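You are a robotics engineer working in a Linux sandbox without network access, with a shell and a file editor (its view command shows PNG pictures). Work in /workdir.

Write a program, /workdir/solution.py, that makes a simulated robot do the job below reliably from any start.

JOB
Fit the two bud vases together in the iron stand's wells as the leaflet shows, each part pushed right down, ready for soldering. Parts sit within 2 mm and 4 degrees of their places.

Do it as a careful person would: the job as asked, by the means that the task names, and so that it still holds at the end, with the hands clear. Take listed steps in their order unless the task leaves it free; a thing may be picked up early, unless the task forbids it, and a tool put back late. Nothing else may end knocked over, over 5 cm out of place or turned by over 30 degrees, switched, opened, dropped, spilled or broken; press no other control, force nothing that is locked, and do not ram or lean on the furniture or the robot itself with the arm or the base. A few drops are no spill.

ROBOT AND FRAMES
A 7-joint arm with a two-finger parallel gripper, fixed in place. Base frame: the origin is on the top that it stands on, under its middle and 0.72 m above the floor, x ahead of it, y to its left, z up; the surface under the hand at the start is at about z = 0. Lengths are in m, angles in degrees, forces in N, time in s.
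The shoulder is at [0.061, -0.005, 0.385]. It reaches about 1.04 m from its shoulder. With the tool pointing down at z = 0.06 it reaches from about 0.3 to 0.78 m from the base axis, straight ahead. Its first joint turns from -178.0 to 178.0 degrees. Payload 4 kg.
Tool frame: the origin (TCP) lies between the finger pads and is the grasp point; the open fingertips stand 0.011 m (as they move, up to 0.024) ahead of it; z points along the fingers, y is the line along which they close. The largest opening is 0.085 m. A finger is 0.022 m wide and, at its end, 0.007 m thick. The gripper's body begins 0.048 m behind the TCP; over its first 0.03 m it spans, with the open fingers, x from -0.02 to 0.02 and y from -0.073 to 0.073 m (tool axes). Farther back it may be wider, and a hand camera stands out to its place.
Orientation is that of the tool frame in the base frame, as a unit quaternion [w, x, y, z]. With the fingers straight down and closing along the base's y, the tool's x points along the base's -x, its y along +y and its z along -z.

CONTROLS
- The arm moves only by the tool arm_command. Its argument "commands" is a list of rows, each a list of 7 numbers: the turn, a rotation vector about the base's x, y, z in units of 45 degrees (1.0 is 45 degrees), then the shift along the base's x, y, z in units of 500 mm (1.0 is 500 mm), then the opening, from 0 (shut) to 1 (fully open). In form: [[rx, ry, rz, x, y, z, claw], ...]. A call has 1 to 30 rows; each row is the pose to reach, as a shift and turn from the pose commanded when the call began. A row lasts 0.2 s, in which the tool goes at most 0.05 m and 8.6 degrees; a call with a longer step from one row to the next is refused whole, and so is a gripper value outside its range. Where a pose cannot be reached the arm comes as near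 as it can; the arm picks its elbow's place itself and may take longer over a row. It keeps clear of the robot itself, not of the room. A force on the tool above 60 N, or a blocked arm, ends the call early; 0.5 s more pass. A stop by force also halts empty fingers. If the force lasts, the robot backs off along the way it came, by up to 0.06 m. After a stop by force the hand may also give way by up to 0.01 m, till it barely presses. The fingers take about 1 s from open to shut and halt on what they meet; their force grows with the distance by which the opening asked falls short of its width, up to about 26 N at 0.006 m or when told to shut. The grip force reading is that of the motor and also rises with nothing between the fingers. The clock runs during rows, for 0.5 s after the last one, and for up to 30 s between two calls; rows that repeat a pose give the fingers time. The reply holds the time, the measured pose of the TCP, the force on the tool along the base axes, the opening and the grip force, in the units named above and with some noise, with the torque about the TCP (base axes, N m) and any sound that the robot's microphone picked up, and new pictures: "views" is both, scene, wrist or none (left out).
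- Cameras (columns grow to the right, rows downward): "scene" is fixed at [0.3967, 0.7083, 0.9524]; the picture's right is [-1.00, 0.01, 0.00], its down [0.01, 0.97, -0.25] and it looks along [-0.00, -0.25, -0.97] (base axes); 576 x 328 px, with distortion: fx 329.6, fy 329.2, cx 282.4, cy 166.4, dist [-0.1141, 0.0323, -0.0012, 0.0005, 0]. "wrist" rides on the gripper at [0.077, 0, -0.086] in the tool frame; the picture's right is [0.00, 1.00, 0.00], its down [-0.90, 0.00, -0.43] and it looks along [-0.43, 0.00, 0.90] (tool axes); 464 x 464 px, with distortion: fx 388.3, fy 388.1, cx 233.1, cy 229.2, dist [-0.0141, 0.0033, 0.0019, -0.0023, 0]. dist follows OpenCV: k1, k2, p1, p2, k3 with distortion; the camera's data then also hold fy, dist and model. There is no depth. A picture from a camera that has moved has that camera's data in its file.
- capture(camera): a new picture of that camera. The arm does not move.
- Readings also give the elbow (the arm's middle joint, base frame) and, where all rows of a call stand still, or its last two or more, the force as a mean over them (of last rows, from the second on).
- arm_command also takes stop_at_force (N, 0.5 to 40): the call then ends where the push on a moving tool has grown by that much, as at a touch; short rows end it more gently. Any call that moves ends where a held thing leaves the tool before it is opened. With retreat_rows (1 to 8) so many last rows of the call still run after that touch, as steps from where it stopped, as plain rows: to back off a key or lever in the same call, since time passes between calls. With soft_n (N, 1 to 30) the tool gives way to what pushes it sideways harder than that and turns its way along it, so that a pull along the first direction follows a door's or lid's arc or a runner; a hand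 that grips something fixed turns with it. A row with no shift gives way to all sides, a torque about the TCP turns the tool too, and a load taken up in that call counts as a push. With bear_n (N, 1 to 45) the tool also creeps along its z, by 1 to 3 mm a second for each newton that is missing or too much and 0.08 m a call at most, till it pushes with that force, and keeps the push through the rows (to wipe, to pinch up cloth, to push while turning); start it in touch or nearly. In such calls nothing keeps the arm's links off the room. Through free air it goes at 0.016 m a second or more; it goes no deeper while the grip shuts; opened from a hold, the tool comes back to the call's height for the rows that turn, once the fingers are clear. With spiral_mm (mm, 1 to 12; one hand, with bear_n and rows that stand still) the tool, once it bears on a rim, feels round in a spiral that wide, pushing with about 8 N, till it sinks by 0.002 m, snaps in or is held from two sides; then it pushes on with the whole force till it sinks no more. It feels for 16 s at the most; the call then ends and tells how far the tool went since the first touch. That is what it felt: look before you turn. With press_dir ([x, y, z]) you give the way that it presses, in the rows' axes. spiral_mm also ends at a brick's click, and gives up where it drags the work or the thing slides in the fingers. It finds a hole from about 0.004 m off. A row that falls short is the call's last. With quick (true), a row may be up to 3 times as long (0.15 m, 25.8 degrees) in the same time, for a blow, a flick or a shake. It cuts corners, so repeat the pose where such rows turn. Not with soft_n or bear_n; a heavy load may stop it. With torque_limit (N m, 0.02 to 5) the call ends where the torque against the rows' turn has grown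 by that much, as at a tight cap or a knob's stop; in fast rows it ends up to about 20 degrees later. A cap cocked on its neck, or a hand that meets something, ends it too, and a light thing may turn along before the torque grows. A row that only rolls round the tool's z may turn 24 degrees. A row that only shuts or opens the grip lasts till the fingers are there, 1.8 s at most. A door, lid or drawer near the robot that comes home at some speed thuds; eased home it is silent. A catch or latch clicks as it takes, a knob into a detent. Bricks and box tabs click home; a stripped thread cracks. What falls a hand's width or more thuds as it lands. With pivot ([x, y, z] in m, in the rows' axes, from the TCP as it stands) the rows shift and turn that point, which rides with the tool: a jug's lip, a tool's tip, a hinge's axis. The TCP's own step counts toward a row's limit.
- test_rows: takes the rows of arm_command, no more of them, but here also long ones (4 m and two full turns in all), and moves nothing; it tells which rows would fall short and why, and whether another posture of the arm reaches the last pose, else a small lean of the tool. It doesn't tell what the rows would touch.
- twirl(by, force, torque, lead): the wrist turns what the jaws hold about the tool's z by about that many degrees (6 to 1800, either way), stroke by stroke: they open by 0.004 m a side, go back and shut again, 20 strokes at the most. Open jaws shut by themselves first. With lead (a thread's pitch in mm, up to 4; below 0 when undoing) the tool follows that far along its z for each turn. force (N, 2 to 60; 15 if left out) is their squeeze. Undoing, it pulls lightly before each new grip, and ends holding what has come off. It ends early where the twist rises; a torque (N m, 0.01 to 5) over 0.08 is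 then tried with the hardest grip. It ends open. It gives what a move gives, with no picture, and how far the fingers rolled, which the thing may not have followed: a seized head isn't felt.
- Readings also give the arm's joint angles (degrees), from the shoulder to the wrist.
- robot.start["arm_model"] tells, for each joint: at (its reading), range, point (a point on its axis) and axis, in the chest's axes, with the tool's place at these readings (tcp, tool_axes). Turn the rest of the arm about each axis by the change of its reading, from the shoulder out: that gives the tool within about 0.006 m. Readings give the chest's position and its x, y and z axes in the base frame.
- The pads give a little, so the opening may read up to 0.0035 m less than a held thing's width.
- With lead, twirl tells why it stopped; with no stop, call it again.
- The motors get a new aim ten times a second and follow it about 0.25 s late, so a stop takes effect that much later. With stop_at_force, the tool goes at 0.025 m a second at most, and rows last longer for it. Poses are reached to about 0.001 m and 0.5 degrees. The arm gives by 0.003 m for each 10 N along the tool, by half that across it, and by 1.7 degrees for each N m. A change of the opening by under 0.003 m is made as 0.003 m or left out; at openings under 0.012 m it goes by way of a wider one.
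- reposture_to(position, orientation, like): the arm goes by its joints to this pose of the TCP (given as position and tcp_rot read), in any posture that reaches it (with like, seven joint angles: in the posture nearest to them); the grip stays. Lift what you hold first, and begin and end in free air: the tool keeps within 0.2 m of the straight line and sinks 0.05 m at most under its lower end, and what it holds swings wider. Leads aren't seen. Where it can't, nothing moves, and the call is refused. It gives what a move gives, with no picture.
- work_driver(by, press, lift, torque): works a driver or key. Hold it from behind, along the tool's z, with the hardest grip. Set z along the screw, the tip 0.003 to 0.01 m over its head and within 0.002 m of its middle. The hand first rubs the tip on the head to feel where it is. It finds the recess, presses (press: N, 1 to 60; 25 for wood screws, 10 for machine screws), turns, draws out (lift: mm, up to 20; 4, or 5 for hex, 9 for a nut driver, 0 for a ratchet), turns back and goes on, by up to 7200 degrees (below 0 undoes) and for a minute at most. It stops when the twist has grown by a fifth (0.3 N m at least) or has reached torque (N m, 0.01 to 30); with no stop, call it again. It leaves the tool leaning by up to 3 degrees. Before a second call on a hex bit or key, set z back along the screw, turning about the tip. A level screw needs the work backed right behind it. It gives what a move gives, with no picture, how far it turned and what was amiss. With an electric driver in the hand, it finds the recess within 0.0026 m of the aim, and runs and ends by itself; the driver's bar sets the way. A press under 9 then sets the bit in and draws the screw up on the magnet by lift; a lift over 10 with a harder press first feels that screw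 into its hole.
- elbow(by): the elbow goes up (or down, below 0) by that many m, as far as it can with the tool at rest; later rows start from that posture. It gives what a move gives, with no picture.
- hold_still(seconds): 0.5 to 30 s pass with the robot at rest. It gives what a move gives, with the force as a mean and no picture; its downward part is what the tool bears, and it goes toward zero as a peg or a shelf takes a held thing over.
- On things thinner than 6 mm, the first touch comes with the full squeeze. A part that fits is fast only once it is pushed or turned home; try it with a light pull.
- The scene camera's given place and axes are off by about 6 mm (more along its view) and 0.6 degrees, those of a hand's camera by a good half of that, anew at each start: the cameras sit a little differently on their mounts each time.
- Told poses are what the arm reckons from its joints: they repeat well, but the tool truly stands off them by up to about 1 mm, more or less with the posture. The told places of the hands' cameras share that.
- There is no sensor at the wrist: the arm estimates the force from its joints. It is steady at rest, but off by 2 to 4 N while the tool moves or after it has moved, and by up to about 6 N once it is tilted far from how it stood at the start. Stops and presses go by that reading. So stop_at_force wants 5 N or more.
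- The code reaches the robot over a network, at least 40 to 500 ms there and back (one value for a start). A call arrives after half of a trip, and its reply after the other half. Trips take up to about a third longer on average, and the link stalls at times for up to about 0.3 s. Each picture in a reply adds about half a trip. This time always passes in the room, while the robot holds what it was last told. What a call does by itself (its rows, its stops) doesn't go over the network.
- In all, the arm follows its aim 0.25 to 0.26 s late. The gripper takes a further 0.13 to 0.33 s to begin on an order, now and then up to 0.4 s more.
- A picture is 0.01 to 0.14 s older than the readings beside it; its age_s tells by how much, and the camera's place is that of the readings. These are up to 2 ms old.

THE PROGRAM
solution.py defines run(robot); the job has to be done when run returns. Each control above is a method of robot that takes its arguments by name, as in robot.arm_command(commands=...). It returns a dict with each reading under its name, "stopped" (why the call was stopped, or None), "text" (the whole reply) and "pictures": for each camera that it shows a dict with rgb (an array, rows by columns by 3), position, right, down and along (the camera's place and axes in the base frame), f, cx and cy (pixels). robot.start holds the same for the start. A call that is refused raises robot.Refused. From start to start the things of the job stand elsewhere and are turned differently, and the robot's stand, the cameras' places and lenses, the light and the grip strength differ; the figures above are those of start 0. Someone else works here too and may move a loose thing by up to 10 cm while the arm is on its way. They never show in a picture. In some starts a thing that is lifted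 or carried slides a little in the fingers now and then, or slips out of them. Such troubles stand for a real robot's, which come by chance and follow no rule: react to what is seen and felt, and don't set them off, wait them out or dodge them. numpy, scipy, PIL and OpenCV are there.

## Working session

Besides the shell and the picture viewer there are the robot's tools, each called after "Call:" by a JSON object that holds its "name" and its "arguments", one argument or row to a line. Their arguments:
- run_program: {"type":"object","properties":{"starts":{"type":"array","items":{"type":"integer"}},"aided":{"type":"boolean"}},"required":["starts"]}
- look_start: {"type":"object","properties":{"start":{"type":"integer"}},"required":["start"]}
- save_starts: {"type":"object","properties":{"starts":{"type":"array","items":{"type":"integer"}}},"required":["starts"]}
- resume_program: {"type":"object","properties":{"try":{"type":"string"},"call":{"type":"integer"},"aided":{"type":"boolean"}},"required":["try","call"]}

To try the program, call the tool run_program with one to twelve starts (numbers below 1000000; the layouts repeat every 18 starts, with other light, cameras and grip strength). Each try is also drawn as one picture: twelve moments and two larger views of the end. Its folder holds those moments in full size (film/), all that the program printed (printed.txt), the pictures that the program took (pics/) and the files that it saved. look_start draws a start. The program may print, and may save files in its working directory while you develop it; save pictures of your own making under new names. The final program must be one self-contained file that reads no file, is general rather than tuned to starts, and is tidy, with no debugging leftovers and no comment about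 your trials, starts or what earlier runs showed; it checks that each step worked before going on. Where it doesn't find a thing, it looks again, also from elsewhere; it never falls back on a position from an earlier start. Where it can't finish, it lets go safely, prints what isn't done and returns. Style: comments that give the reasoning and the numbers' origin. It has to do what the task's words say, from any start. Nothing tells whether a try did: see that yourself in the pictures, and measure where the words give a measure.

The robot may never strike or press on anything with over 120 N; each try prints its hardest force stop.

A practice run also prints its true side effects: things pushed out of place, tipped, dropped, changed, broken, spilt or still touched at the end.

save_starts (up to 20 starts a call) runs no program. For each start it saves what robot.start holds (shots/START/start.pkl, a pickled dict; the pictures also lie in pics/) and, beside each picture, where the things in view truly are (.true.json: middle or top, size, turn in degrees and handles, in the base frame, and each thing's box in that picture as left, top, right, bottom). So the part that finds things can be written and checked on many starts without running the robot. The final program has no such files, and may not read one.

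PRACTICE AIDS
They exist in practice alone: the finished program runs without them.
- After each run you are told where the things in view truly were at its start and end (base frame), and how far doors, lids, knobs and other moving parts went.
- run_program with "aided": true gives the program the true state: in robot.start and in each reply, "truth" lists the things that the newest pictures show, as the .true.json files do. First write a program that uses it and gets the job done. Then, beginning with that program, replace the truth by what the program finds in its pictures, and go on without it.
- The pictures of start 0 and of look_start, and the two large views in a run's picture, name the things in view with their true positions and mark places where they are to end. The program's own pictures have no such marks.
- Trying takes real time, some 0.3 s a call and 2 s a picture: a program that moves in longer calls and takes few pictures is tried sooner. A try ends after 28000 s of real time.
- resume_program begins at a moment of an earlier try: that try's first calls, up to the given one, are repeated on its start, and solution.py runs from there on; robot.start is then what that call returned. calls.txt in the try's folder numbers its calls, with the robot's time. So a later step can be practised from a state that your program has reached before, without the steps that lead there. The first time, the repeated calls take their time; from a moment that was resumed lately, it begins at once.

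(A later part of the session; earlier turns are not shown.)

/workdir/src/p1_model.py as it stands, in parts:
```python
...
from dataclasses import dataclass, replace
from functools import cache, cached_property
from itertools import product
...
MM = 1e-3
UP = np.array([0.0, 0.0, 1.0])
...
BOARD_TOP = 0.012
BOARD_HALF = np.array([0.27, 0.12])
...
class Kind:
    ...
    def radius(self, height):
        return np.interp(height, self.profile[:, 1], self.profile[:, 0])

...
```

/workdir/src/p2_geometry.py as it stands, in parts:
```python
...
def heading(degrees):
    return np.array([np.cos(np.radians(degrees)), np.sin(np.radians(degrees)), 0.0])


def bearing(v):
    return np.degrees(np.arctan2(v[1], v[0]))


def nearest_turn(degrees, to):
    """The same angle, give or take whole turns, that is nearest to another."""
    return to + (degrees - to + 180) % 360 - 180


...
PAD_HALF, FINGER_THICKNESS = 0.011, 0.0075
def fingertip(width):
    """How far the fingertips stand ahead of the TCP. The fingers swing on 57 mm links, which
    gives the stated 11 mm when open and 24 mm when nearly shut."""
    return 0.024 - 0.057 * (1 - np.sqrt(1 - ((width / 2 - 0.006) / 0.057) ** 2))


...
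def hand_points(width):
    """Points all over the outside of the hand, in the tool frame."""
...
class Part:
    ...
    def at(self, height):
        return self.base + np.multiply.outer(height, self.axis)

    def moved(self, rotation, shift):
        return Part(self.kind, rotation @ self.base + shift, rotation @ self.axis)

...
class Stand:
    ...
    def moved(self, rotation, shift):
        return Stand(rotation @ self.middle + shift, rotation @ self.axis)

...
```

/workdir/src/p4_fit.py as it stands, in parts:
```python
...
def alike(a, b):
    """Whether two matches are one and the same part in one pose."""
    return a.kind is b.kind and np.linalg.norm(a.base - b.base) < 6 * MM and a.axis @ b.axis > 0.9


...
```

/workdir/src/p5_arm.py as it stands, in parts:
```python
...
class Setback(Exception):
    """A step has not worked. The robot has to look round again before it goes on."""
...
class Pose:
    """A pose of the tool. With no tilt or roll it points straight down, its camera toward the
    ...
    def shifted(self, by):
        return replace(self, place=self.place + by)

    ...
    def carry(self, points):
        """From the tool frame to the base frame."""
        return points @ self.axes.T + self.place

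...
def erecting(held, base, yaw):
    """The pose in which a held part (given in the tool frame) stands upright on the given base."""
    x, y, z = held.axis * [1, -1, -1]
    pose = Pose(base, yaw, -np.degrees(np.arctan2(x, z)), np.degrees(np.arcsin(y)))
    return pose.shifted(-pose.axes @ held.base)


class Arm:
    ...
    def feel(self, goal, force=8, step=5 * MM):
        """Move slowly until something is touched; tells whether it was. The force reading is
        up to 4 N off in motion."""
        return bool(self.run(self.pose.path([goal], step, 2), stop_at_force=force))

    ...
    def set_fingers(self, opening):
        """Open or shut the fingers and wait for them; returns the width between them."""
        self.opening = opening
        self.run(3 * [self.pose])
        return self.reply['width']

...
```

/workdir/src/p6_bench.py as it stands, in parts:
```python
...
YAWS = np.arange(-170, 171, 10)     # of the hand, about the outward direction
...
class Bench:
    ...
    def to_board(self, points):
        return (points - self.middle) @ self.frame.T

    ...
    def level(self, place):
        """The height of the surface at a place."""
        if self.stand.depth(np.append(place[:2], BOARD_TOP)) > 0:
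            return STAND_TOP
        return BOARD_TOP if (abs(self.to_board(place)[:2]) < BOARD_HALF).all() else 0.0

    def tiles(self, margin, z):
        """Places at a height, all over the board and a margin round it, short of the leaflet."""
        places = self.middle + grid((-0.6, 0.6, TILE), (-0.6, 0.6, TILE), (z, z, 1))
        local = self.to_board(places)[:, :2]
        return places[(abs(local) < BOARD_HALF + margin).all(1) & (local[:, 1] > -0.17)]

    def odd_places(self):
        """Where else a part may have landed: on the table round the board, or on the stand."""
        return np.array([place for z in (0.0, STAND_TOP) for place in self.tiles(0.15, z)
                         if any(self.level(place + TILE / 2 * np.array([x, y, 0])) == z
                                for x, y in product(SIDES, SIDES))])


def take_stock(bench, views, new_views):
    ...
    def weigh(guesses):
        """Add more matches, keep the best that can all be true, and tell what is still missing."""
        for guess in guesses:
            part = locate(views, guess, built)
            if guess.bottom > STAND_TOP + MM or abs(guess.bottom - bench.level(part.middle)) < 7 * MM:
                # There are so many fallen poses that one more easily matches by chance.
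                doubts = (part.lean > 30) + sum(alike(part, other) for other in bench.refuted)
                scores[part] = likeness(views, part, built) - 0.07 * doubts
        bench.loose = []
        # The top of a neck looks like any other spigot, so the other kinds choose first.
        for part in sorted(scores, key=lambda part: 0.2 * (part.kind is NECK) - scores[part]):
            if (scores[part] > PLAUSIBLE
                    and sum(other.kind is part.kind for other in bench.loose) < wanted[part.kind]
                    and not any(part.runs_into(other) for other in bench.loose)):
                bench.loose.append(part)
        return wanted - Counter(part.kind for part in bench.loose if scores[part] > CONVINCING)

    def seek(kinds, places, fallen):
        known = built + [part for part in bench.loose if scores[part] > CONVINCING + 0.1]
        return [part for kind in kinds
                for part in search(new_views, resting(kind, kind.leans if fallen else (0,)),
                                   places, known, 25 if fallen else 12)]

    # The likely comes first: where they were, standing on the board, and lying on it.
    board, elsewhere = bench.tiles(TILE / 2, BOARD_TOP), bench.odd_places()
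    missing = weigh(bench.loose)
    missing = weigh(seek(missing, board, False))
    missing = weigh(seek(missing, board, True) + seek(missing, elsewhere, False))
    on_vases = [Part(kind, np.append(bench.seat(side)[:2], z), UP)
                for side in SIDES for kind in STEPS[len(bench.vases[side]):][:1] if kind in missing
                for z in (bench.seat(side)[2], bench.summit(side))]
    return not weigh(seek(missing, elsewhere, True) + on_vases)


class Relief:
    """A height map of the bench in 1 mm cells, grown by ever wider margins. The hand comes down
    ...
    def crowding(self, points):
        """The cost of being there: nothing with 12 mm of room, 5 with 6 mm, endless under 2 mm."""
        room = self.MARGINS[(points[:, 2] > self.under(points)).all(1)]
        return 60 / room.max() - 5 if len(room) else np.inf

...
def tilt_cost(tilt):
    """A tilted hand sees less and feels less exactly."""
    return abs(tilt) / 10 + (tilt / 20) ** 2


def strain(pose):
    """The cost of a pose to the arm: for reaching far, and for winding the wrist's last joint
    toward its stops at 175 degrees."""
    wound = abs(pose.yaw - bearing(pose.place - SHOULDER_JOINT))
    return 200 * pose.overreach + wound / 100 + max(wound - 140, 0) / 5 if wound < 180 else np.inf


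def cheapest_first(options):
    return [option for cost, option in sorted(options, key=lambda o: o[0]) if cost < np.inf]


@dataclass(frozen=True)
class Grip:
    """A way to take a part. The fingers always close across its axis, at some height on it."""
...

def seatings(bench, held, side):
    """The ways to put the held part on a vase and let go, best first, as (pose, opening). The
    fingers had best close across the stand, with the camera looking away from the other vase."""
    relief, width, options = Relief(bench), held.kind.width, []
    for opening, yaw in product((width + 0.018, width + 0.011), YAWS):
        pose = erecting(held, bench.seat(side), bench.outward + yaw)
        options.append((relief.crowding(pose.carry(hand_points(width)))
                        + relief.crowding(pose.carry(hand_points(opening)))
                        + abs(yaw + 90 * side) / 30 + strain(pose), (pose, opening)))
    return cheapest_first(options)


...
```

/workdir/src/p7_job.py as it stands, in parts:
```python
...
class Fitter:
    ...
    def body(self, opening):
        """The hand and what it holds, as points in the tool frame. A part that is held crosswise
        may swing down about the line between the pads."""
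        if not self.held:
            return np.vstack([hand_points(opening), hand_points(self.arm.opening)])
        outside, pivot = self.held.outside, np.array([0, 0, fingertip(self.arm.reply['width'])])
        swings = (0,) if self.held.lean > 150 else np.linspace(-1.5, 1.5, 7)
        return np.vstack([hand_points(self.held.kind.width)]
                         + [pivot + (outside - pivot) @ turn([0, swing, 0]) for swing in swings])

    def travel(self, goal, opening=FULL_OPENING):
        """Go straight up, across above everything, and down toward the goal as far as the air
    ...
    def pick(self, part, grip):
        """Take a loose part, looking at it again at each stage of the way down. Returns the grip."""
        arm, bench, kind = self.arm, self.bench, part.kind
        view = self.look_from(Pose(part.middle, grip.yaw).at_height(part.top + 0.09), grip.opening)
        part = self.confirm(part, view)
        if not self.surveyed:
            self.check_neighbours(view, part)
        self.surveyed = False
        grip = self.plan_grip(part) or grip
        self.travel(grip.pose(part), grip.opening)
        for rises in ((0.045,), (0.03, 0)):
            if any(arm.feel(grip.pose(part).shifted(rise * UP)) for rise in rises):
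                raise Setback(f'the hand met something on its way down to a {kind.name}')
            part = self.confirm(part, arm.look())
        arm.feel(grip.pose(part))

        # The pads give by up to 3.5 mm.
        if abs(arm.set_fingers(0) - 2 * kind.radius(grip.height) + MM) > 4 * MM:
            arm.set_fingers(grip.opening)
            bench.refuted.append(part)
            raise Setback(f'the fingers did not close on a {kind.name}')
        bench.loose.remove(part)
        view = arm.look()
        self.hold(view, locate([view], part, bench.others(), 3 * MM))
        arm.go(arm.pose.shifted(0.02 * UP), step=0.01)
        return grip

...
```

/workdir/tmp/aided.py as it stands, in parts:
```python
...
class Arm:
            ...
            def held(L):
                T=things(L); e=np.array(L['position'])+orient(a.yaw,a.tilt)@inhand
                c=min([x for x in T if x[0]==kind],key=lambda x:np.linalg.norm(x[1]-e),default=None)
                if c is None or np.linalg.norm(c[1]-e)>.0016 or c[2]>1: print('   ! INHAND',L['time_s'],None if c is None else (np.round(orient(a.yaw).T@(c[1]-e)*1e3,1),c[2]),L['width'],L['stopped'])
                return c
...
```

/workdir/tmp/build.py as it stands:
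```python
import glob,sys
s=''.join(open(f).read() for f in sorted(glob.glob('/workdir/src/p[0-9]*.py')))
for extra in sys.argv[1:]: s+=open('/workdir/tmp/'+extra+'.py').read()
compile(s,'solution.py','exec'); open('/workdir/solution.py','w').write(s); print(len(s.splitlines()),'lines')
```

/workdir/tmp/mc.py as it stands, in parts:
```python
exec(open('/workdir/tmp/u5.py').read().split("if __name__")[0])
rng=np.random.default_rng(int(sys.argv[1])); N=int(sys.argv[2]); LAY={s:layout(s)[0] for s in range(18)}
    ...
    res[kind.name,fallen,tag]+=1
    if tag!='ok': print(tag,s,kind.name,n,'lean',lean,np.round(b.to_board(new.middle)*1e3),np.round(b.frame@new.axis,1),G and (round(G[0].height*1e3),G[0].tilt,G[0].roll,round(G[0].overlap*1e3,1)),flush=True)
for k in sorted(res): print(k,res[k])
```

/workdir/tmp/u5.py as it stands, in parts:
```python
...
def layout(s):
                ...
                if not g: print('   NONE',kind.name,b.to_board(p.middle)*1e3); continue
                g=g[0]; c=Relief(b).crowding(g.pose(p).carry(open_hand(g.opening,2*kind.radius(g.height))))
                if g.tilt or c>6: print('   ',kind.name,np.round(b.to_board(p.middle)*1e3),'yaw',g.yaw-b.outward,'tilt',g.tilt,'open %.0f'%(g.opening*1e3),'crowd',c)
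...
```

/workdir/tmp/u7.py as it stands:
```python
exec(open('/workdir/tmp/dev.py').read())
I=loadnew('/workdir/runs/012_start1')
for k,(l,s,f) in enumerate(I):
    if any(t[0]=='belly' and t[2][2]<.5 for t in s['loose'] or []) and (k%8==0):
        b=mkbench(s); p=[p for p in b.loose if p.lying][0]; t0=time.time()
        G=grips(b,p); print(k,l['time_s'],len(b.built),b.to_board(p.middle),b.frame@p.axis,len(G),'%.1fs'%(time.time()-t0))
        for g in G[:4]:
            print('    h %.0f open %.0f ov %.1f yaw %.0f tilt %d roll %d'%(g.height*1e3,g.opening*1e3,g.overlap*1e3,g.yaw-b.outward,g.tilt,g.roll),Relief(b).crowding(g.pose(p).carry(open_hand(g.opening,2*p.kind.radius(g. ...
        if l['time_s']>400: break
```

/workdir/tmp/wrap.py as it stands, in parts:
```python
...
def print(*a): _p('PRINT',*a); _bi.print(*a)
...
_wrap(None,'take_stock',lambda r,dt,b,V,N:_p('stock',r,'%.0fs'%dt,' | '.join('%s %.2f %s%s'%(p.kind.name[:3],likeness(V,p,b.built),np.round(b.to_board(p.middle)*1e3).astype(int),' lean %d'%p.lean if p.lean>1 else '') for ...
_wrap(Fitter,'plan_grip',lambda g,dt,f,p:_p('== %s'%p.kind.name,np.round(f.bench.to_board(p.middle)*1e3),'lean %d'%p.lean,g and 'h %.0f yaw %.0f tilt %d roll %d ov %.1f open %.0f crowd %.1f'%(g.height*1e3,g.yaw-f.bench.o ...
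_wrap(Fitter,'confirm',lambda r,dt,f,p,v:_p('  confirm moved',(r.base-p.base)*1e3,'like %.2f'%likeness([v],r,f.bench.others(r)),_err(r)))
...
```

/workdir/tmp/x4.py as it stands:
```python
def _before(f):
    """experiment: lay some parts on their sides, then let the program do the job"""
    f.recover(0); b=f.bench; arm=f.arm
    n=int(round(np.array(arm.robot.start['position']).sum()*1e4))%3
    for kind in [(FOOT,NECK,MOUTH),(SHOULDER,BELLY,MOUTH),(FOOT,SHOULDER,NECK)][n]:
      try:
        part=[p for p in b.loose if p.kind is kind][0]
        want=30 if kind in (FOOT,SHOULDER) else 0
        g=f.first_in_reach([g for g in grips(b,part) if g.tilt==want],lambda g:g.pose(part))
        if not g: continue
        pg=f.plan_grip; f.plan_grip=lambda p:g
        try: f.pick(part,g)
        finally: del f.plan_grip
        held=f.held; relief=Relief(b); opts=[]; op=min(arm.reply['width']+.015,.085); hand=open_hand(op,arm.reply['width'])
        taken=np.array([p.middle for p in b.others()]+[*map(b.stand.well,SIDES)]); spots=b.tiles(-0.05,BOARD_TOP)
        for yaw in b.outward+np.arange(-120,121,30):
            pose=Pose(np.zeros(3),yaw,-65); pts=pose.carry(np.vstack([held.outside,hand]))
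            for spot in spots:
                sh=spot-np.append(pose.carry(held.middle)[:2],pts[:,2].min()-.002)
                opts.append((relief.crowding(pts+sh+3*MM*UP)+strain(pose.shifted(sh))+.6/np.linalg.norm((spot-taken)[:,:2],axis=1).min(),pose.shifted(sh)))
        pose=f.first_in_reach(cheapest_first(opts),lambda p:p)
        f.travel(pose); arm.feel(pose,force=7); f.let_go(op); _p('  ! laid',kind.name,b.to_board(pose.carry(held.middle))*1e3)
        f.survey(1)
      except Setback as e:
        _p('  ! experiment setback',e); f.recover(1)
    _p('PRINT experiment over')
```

```bash
cd /workdir && python3 - <<'E'
p='src/p6_bench.py'; s=open(p).read()
a=s.index('@dataclass(frozen=True)\nclass Grip:'); b=s.index('def seatings(')
s=s[:a]+'''def square_to(part, height, yaw, tilt, roll):
    """A pose on a part's axis with the closing line square to it. For a lying part only two yaws
    will do, and the nearer is taken."""
    if part.lying:
        skew = np.degrees(np.arcsin(np.tan(np.radians(roll)) / np.tan(np.radians(part.lean))))
        yaw = min((nearest_turn(bearing(part.axis) + by, yaw) for by in (skew, 180 - skew)),
                  key=lambda square: abs(square - yaw))
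    return Pose(part.at(height), yaw, tilt, roll)


@dataclass(frozen=True)
class Grip:
    """A way to take a part. The fingers always close across its axis, at some height on it."""
    height: float
    angles: tuple           # the hand's yaw, tilt and roll
    overlap: float          # how far the fingertips go past the axis
    width: float            # of the part, at its widest between the pads
    opening: float

    def pose(self, part):
        pose = square_to(part, self.height, *self.angles)
        return pose.shifted((self.overlap - fingertip(self.width)) * pose.axes[:, 2])


def open_hand(opening, width):
    """The open hand, as far forward as its fingertips come when they close on that width."""
    return hand_points(opening) + [0, 0, fingertip(width) - fingertip(opening)]


def conceivable_grips(part, outward):
    """All grips that keep the fingertips off the surface. On a standing part they go as low as
    with an upright hand; on a fallen one, until a pad's corner is 2.5 mm over the surface."""
    kind, along = part.kind, np.arange(-30, 31) * MM
    heights, margins, yaws, rolls = [kind.grip], (0.018, 0.011), outward + YAWS, [0]
    if part.lean > 30:
        heights += [7 * MM, kind.height / 2]
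    if part.lying:          # a rolled hand keeps one finger up, clear of what the part lies against
        margins, rolls = (0.026, 0.018, 0.011), range(-40, 41, 10)
        yaws = [nearest_turn(bearing(part.axis) + flip, outward) for flip in (0, 180)]
    for height, angles in product(heights, product(yaws, range(-60, 31, 10), rolls)):
        axes = square_to(part, height, *angles).axes
        depth, wishes = kind.overlap, [kind.overlap]
        if part.lean > 30:
            depth, wishes = part.at(height)[2] - part.bottom - 2.5 * MM, [11 * MM, 5 * MM]
        across, _, ahead = np.outer(part.axis @ axes, along)
        for margin in margins:
            corner = PAD_HALF, kind.radius(height) + margin / 2 + FINGER_THICKNESS
            most = (depth - abs(axes[2, :2]) @ corner) / -axes[2, 2]
            for overlap in {min(wish, most) for wish in wishes if most > MM}:
                between = along[(abs(across) < PAD_HALF) & (ahead < overlap)]
                width = round(2 * kind.radius(height + between).max(), 4)
                yield Grip(height, angles, overlap, width, width + margin)


def grips(bench, part):
    """The ways to take a part, best first: with room round the hand, and with little tilt, both
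    now and once the part is held upright. A part that is not taken at its proper height can only
    be turned and set down again."""
    relief, options = Relief(bench), []
    for grip in conceivable_grips(part, bench.outward):
        pose = grip.pose(part)
        upright = erecting(part.moved(pose.axes.T, 0), part.base, pose.yaw)
        # Dark parts show best with the pale board behind them.
        behind = abs(bench.to_board(part.base - 0.07 * heading(pose.yaw))[:2]) - BOARD_HALF
        options.append((relief.crowding(pose.carry(open_hand(grip.opening, grip.width)))
                        + tilt_cost(pose.tilt) + tilt_cost(pose.roll) + tilt_cost(upright.tilt)
                        + 15 * MM / grip.overlap + 20 * (grip.height != part.kind.grip)
                        + 40 * max(*behind, 0) + strain(pose.shifted(0.1 * UP)), grip))
    return cheapest_first(options)


'''+s[b:]
s=s.replace("self.tiles(0.15, z)","self.tiles(0.09, z)")
s=s.replace('''                # There are so many fallen poses that one more easily matches by chance.
                doubts = (part.lean > 30) + sum(alike(part, other) for other in bench.refuted)
''','''                # Fallen poses are many and the table is cluttered, so those match more by chance.
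                doubts = ((part.lean > 30) + (bench.level(part.middle) < BOARD_TOP)
                          + sum(alike(part, other) for other in bench.refuted))
''')
s=s.replace('''    missing = weigh(seek(missing, board, True) + seek(missing, elsewhere, False))
''','''    missing = weigh(seek(missing, board, True))
''')
s=s.replace("    return not weigh(seek(missing, elsewhere, True) + on_vases)","    missing = weigh(seek(missing, elsewhere, False) + on_vases)\n    return not weigh(seek(missing, elsewhere, True))")
open(p,'w').write(s)

p='src/p7_job.py'; s=open(p).read()
s=s.replace("Pose(part.middle, grip.yaw)","Pose(part.middle, grip.angles[0])")
s=s.replace("abs(arm.set_fingers(0) - 2 * kind.radius(grip.height) + MM)","abs(arm.set_fingers(0) - grip.width + MM)")
s=s.replace("return np.vstack([hand_points(self.held.kind.width)]\n","return np.vstack([hand_points(round(width, 3))]\n")
s=s.replace("        outside, pivot = self.held.outside, np.array([0, 0, fingertip(self.arm.reply['width'])])\n","        outside, width = self.held.outside, self.arm.reply['width']\n        pivot = np.array([0, 0, fingertip(width)])\n")
open(p,'w').write(s)

p='tmp/wrap.py'; s=open(p).read()
s=s.replace("g.yaw-f.bench.outward,g.tilt,g.roll,","g.angles[0]-f.bench.outward,g.angles[1],g.angles[2],").replace("2*p.kind.radius(g.height)","g.width")
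open(p,'w').write(s)
for p in ('tmp/u5.py','tmp/u7.py','tmp/mc.py','tmp/x4.py'):
    s=open(p).read()
    s=s.replace("g.yaw","g.angles[0]").replace("g.tilt","g.angles[1]").replace("g.roll","g.angles[2]").replace("G[0].tilt","G[0].angles[1]").replace("G[0].roll","G[0].angles[2]").replace("2*kind.radius(g.height)","g.width").replace("2*p.kind.radius(g.height)","g.width")
    s=s.replace("        f.travel(pose); arm.feel(pose,force=7)","        if not pose: raise Setback('no spot')\n        f.travel(pose); arm.feel(pose,force=7)")
    open(p,'w').write(s)
E
python3 tmp/u7.py | head -12; python3 - <<'E'
exec(open('/workdir/tmp/u5.py').read().split("if __name__")[0])
b,_=layout(2)
for p in b.loose[::2]:
    t=time.time(); G=grips(b,p); print(p.kind.name,len(G),G[0],p.kind.width,'%.2fs'%(time.time()-t),{g.width for g in G})
E
```

```text
32 221.8 2 [-0.016 -0.055  0.034] [ 0.953 -0.216  0.215] 81 0.8s
    h 71 open 80 ov 5.0 yaw 103 tilt 20 roll -20 5.0 9.842231630598706e-16
    h 71 open 80 ov 5.0 yaw -77 tilt -20 roll 20 5.0 -8.17689709366097e-16
    h 71 open 80 ov 5.3 yaw -77 tilt -30 roll 20 10.0 -9.287120118286128e-16
    h 71 open 80 ov 5.0 yaw -77 tilt -30 roll 20 10.0 -9.287120118286128e-16
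40 267.5 3 [-0.016 -0.055  0.034] [ 0.953 -0.216  0.215] 81 0.7s
    h 71 open 80 ov 5.0 yaw 103 tilt 20 roll -20 5.0 9.842231630598706e-16
    h 71 open 80 ov 5.0 yaw -77 tilt -20 roll 20 5.0 -8.17689709366097e-16
    h 71 open 80 ov 5.3 yaw -77 tilt -30 roll 20 10.0 -9.287120118286128e-16
    h 71 open 80 ov 5.0 yaw -77 tilt -30 roll 20 10.0 -9.287120118286128e-16
48 315.4 4 [-0.016 -0.055  0.034] [ 0.953 -0.216  0.215] 81 0.7s
    h 71 open 80 ov 5.0 yaw 103 tilt 20 roll -20 5.0 9.842231630598706e-16
foot 390 Grip(height=np.float64(0.039), angles=(np.float64(80.0), 0, 0), overlap=np.float64(0.0085), width=np.float64(0.0128), opening=np.float64(0.0308)) 0.0128 0.29s {np.float64(0.0128)}
bead 62 Grip(height=np.float64(0.005), angles=(np.float64(-10.0), 0, 0), overlap=np.float64(0.003), width=np.float64(0.0278), opening=np.float64(0.045799999999999993)) 0.027800000000000002 0.14s {np.float64(0.0278)}
belly 458 Grip(height=np.float64(0.07100000000000001), angles=(np.float64(-80.0), 0, 0), overlap=np.float64(0.013000000000000001), width=np.float64(0.0541), opening=np.float64(0.0721)) 0.053700000000000005 0.35s {np.float64(0.0541)}
shoulder 450 Grip(height=np.float64(0.04), angles=(np.float64(70.0), 0, 0), overlap=np.float64(0.008), width=np.float64(0.0128), opening=np.float64(0.0308)) 0.0128 0.29s {np.float64(0.0128)}
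bead 104 Grip(height=np.float64(0.005), angles=(np.float64(20.0), 0, 0), overlap=np.float64(0.003), width=np.float64(0.0278), opening=np.float64(0.045799999999999993)) 0.027800000000000002 0.14s {np.float64(0.0278)}
neck 662 Grip(height=np.float64(0.035), angles=(np.float64(70.0), 0, 0), overlap=np.float64(0.02), width=np.float64(0.0217), opening=np.float64(0.0397)) 0.021666666666666667 0.35s {np.float64(0.0217)}
mouth 681 Grip(height=np.float64(0.0267), angles=(np.float64(-60.0), 0, 0), overlap=np.float64(0.011), width=np.float64(0.0442), opening=np.float64(0.062200000000000005)) 0.0442 0.36s {np.float64(0.0442)}
```

```bash
cd /workdir && sed -i 's/^@cache$/@lru_cache(maxsize=100)/' src/p2_geometry.py && sed -i 's/from functools import cache, cached_property/from functools import cached_property, lru_cache/' src/p1_model.py && python3 tmp/build.py wrap && (python3 tmp/u1.py 0 5 > tmp/o1.txt 2>&1 &) ; python3 tmp/u1.py 5 11 > tmp/o2.txt 2>&1; sleep 3; cat tmp/o1.txt tmp/o2.txt | cut -c1-260
```

```text
1556 lines
6_start2 out 0.1 [0.83 1.  ] [-0.161 -0.283] [0.83 0.8  0.9  0.76 0.81 0.82] 2.8s
   True 14 foo 0.78 0.1 | mou 0.77 0.0 | bea 0.77 0.4 | bea 0.77 0.3 | sho 0.76 0.5 | mou 0.73 0.4 | bea 0.71 0.8 | foo 0.69 0.6 | bel 0.68 0.4 | sho 0.66 0.9 | bel 0.65 0.8 | nec 0.77 0.3 | nec 0.73 0.4 | bea 0.48 3.3 9.0s
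7_start0 out 45.0 [0.58 1.  ] [-0.51   0.063] [0.76 0.74 0.85 0.67 0.71 0.69] 3.3s
   True 14 mou 0.79 0.3 | mou 0.73 0.5 | bea 0.72 1.0 | bea 0.71 0.8 | bea 0.63 0.8 | foo 0.63 0.5 | bea 0.60 0.7 | bel 0.56 0.2 | foo 0.56 0.3 | sho 0.54 0.9 | sho 0.52 0.8 | bel 0.48 1.2 | nec 0.65 0.8 | nec 0.56 0.8 9.0s
7_start1 out 45.0 [0.72 1.  ] [-0.128 -0.144] [0.8  0.77 0.89 0.77 0.79 0.8 ] 1.9s
   True 14 bea 0.84 0.4 | mou 0.80 0.4 | mou 0.79 0.2 | bea 0.77 0.8 | foo 0.76 0.1 | sho 0.71 0.0 | foo 0.71 0.3 | bea 0.70 0.8 | bea 0.69 0.9 | sho 0.68 0.2 | bel 0.67 0.3 | bel 0.65 1.0 | nec 0.74 0.3 | nec 0.69 0.6 9.7s
7_start3 out 45.0 [0.77 1.  ] [-0.632  0.477] [0.8  0.83 0.92 0.77 0.8  0.82] 1.8s
   True 14 bea 0.83 0.7 | mou 0.81 0.4 | bea 0.78 0.3 | foo 0.78 0.5 | bea 0.77 0.6 | bea 0.77 0.4 | mou 0.76 1.3 | foo 0.73 0.9 | sho 0.70 0.5 | sho 0.70 0.7 | bel 0.67 0.3 | bel 0.67 0.5 | nec 0.75 1.0 | nec 0.72 1.2 8.7s
7_start4 out 45.0 [0.77 1.  ] [-0.267  0.375] [0.76 0.73 0.85 0.65 0.74 0.74] 3.0s
   True 14 mou 0.78 0.9 | mou 0.77 0.2 | bea 0.70 0.2 | bea 0.67 0.1 | bea 0.65 1.0 | bea 0.63 0.6 | foo 0.62 0.9 | sho 0.60 0.1 | sho 0.57 0.4 | foo 0.54 0.4 | nec 0.74 0.9 | bel 0.52 0.9 | bel 0.46 1.4 | nec 0.57 0.2 7.9s
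7_start5 out 0.1 [0.77 1.  ] [-1.36   0.512] [0.79 0.73 0.8  0.62 0.73 0.74] 2.2s
   True 14 mou 0.77 1.7 | mou 0.74 1.6 | bea 0.67 1.5 | bea 0.65 1.5 | foo 0.63 1.5 | bea 0.62 1.5 | foo 0.60 1.4 | sho 0.58 1.7 | bel 0.56 0.8 | bel 0.55 1.2 | sho 0.55 1.3 | bea 0.45 2.9 | nec 0.64 1.8 | nec 0.63 1.3 9.9s
7_start6 out 45.1 [0.56 1.  ] [-0.592  0.463] [0.78 0.73 0.86 0.71 0.74 0.78] 3.8s
   True 14 mou 0.82 1.2 | bea 0.80 1.2 | foo 0.77 1.0 | mou 0.77 1.3 | bea 0.75 1.5 | bea 0.73 1.4 | bea 0.70 1.0 | sho 0.69 1.5 | foo 0.68 1.6 | sho 0.65 1.1 | bel 0.56 1.2 | bel 0.52 1.9 | nec 0.69 1.1 | nec 0.64 1.1 9.1s
7_start7 out 44.9 [0.74 1.  ] [0.216 0.294] [0.76 0.73 0.88 0.7  0.76 0.76] 2.2s
   True 14 mou 0.80 0.5 | mou 0.77 0.3 | bea 0.76 0.8 | foo 0.75 0.5 | bea 0.72 0.8 | bea 0.71 0.7 | bea 0.70 0.2 | foo 0.68 0.2 | sho 0.66 0.7 | sho 0.63 1.1 | bel 0.59 0.3 | nec 0.77 0.8 | bel 0.52 0.8 | nec 0.68 0.7 9.4s
7_start8 out 45.1 [0.53 1.  ] [-0.877 -0.308] [0.77 0.76 0.85 0.67 0.73 0.73] 2.4s
   True 14 mou 0.76 0.3 | foo 0.74 1.1 | bea 0.73 0.4 | mou 0.72 0.8 | sho 0.70 0.4 | bea 0.67 0.5 | bea 0.66 0.8 | bel 0.63 0.4 | sho 0.60 0.3 | foo 0.59 0.5 | bea 0.59 0.5 | bel 0.58 0.4 | nec 0.71 1.1 | nec 0.67 0.8 8.4s
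7_start9 out 0.2 [0.83 1.  ] [0.024 0.097] [0.86 0.77 0.91 0.79 0.8  0.81] 2.4s
   True 14 bea 0.85 0.5 | bea 0.84 0.4 | mou 0.83 1.1 | bea 0.83 0.9 | foo 0.81 0.5 | bea 0.79 0.6 | mou 0.77 0.9 | foo 0.77 0.6 | bel 0.74 1.0 | sho 0.73 0.7 | sho 0.70 0.7 | bel 0.64 1.0 | nec 0.81 0.3 | nec 0.76 0.8 8.1s
_start10 out -0.1 [0.77 1.  ] [0.184 0.334] [0.78 0.72 0.83 0.6  0.72 0.69] 1.4s
   False 14 mou 0.78 0.3 | bea 0.71 0.4 | bea 0.69 0.6 | mou 0.66 0.7 | foo 0.66 0.7 | bea 0.63 0.1 | foo 0.60 0.3 | sho 0.59 0.3 | sho 0.56 0.6 | bea 0.56 0.7 | bel 0.48 0.4 | nec 0.61 0.4 | bel 0.41 1.6 | nec 0.57 0.4 65.0s
```

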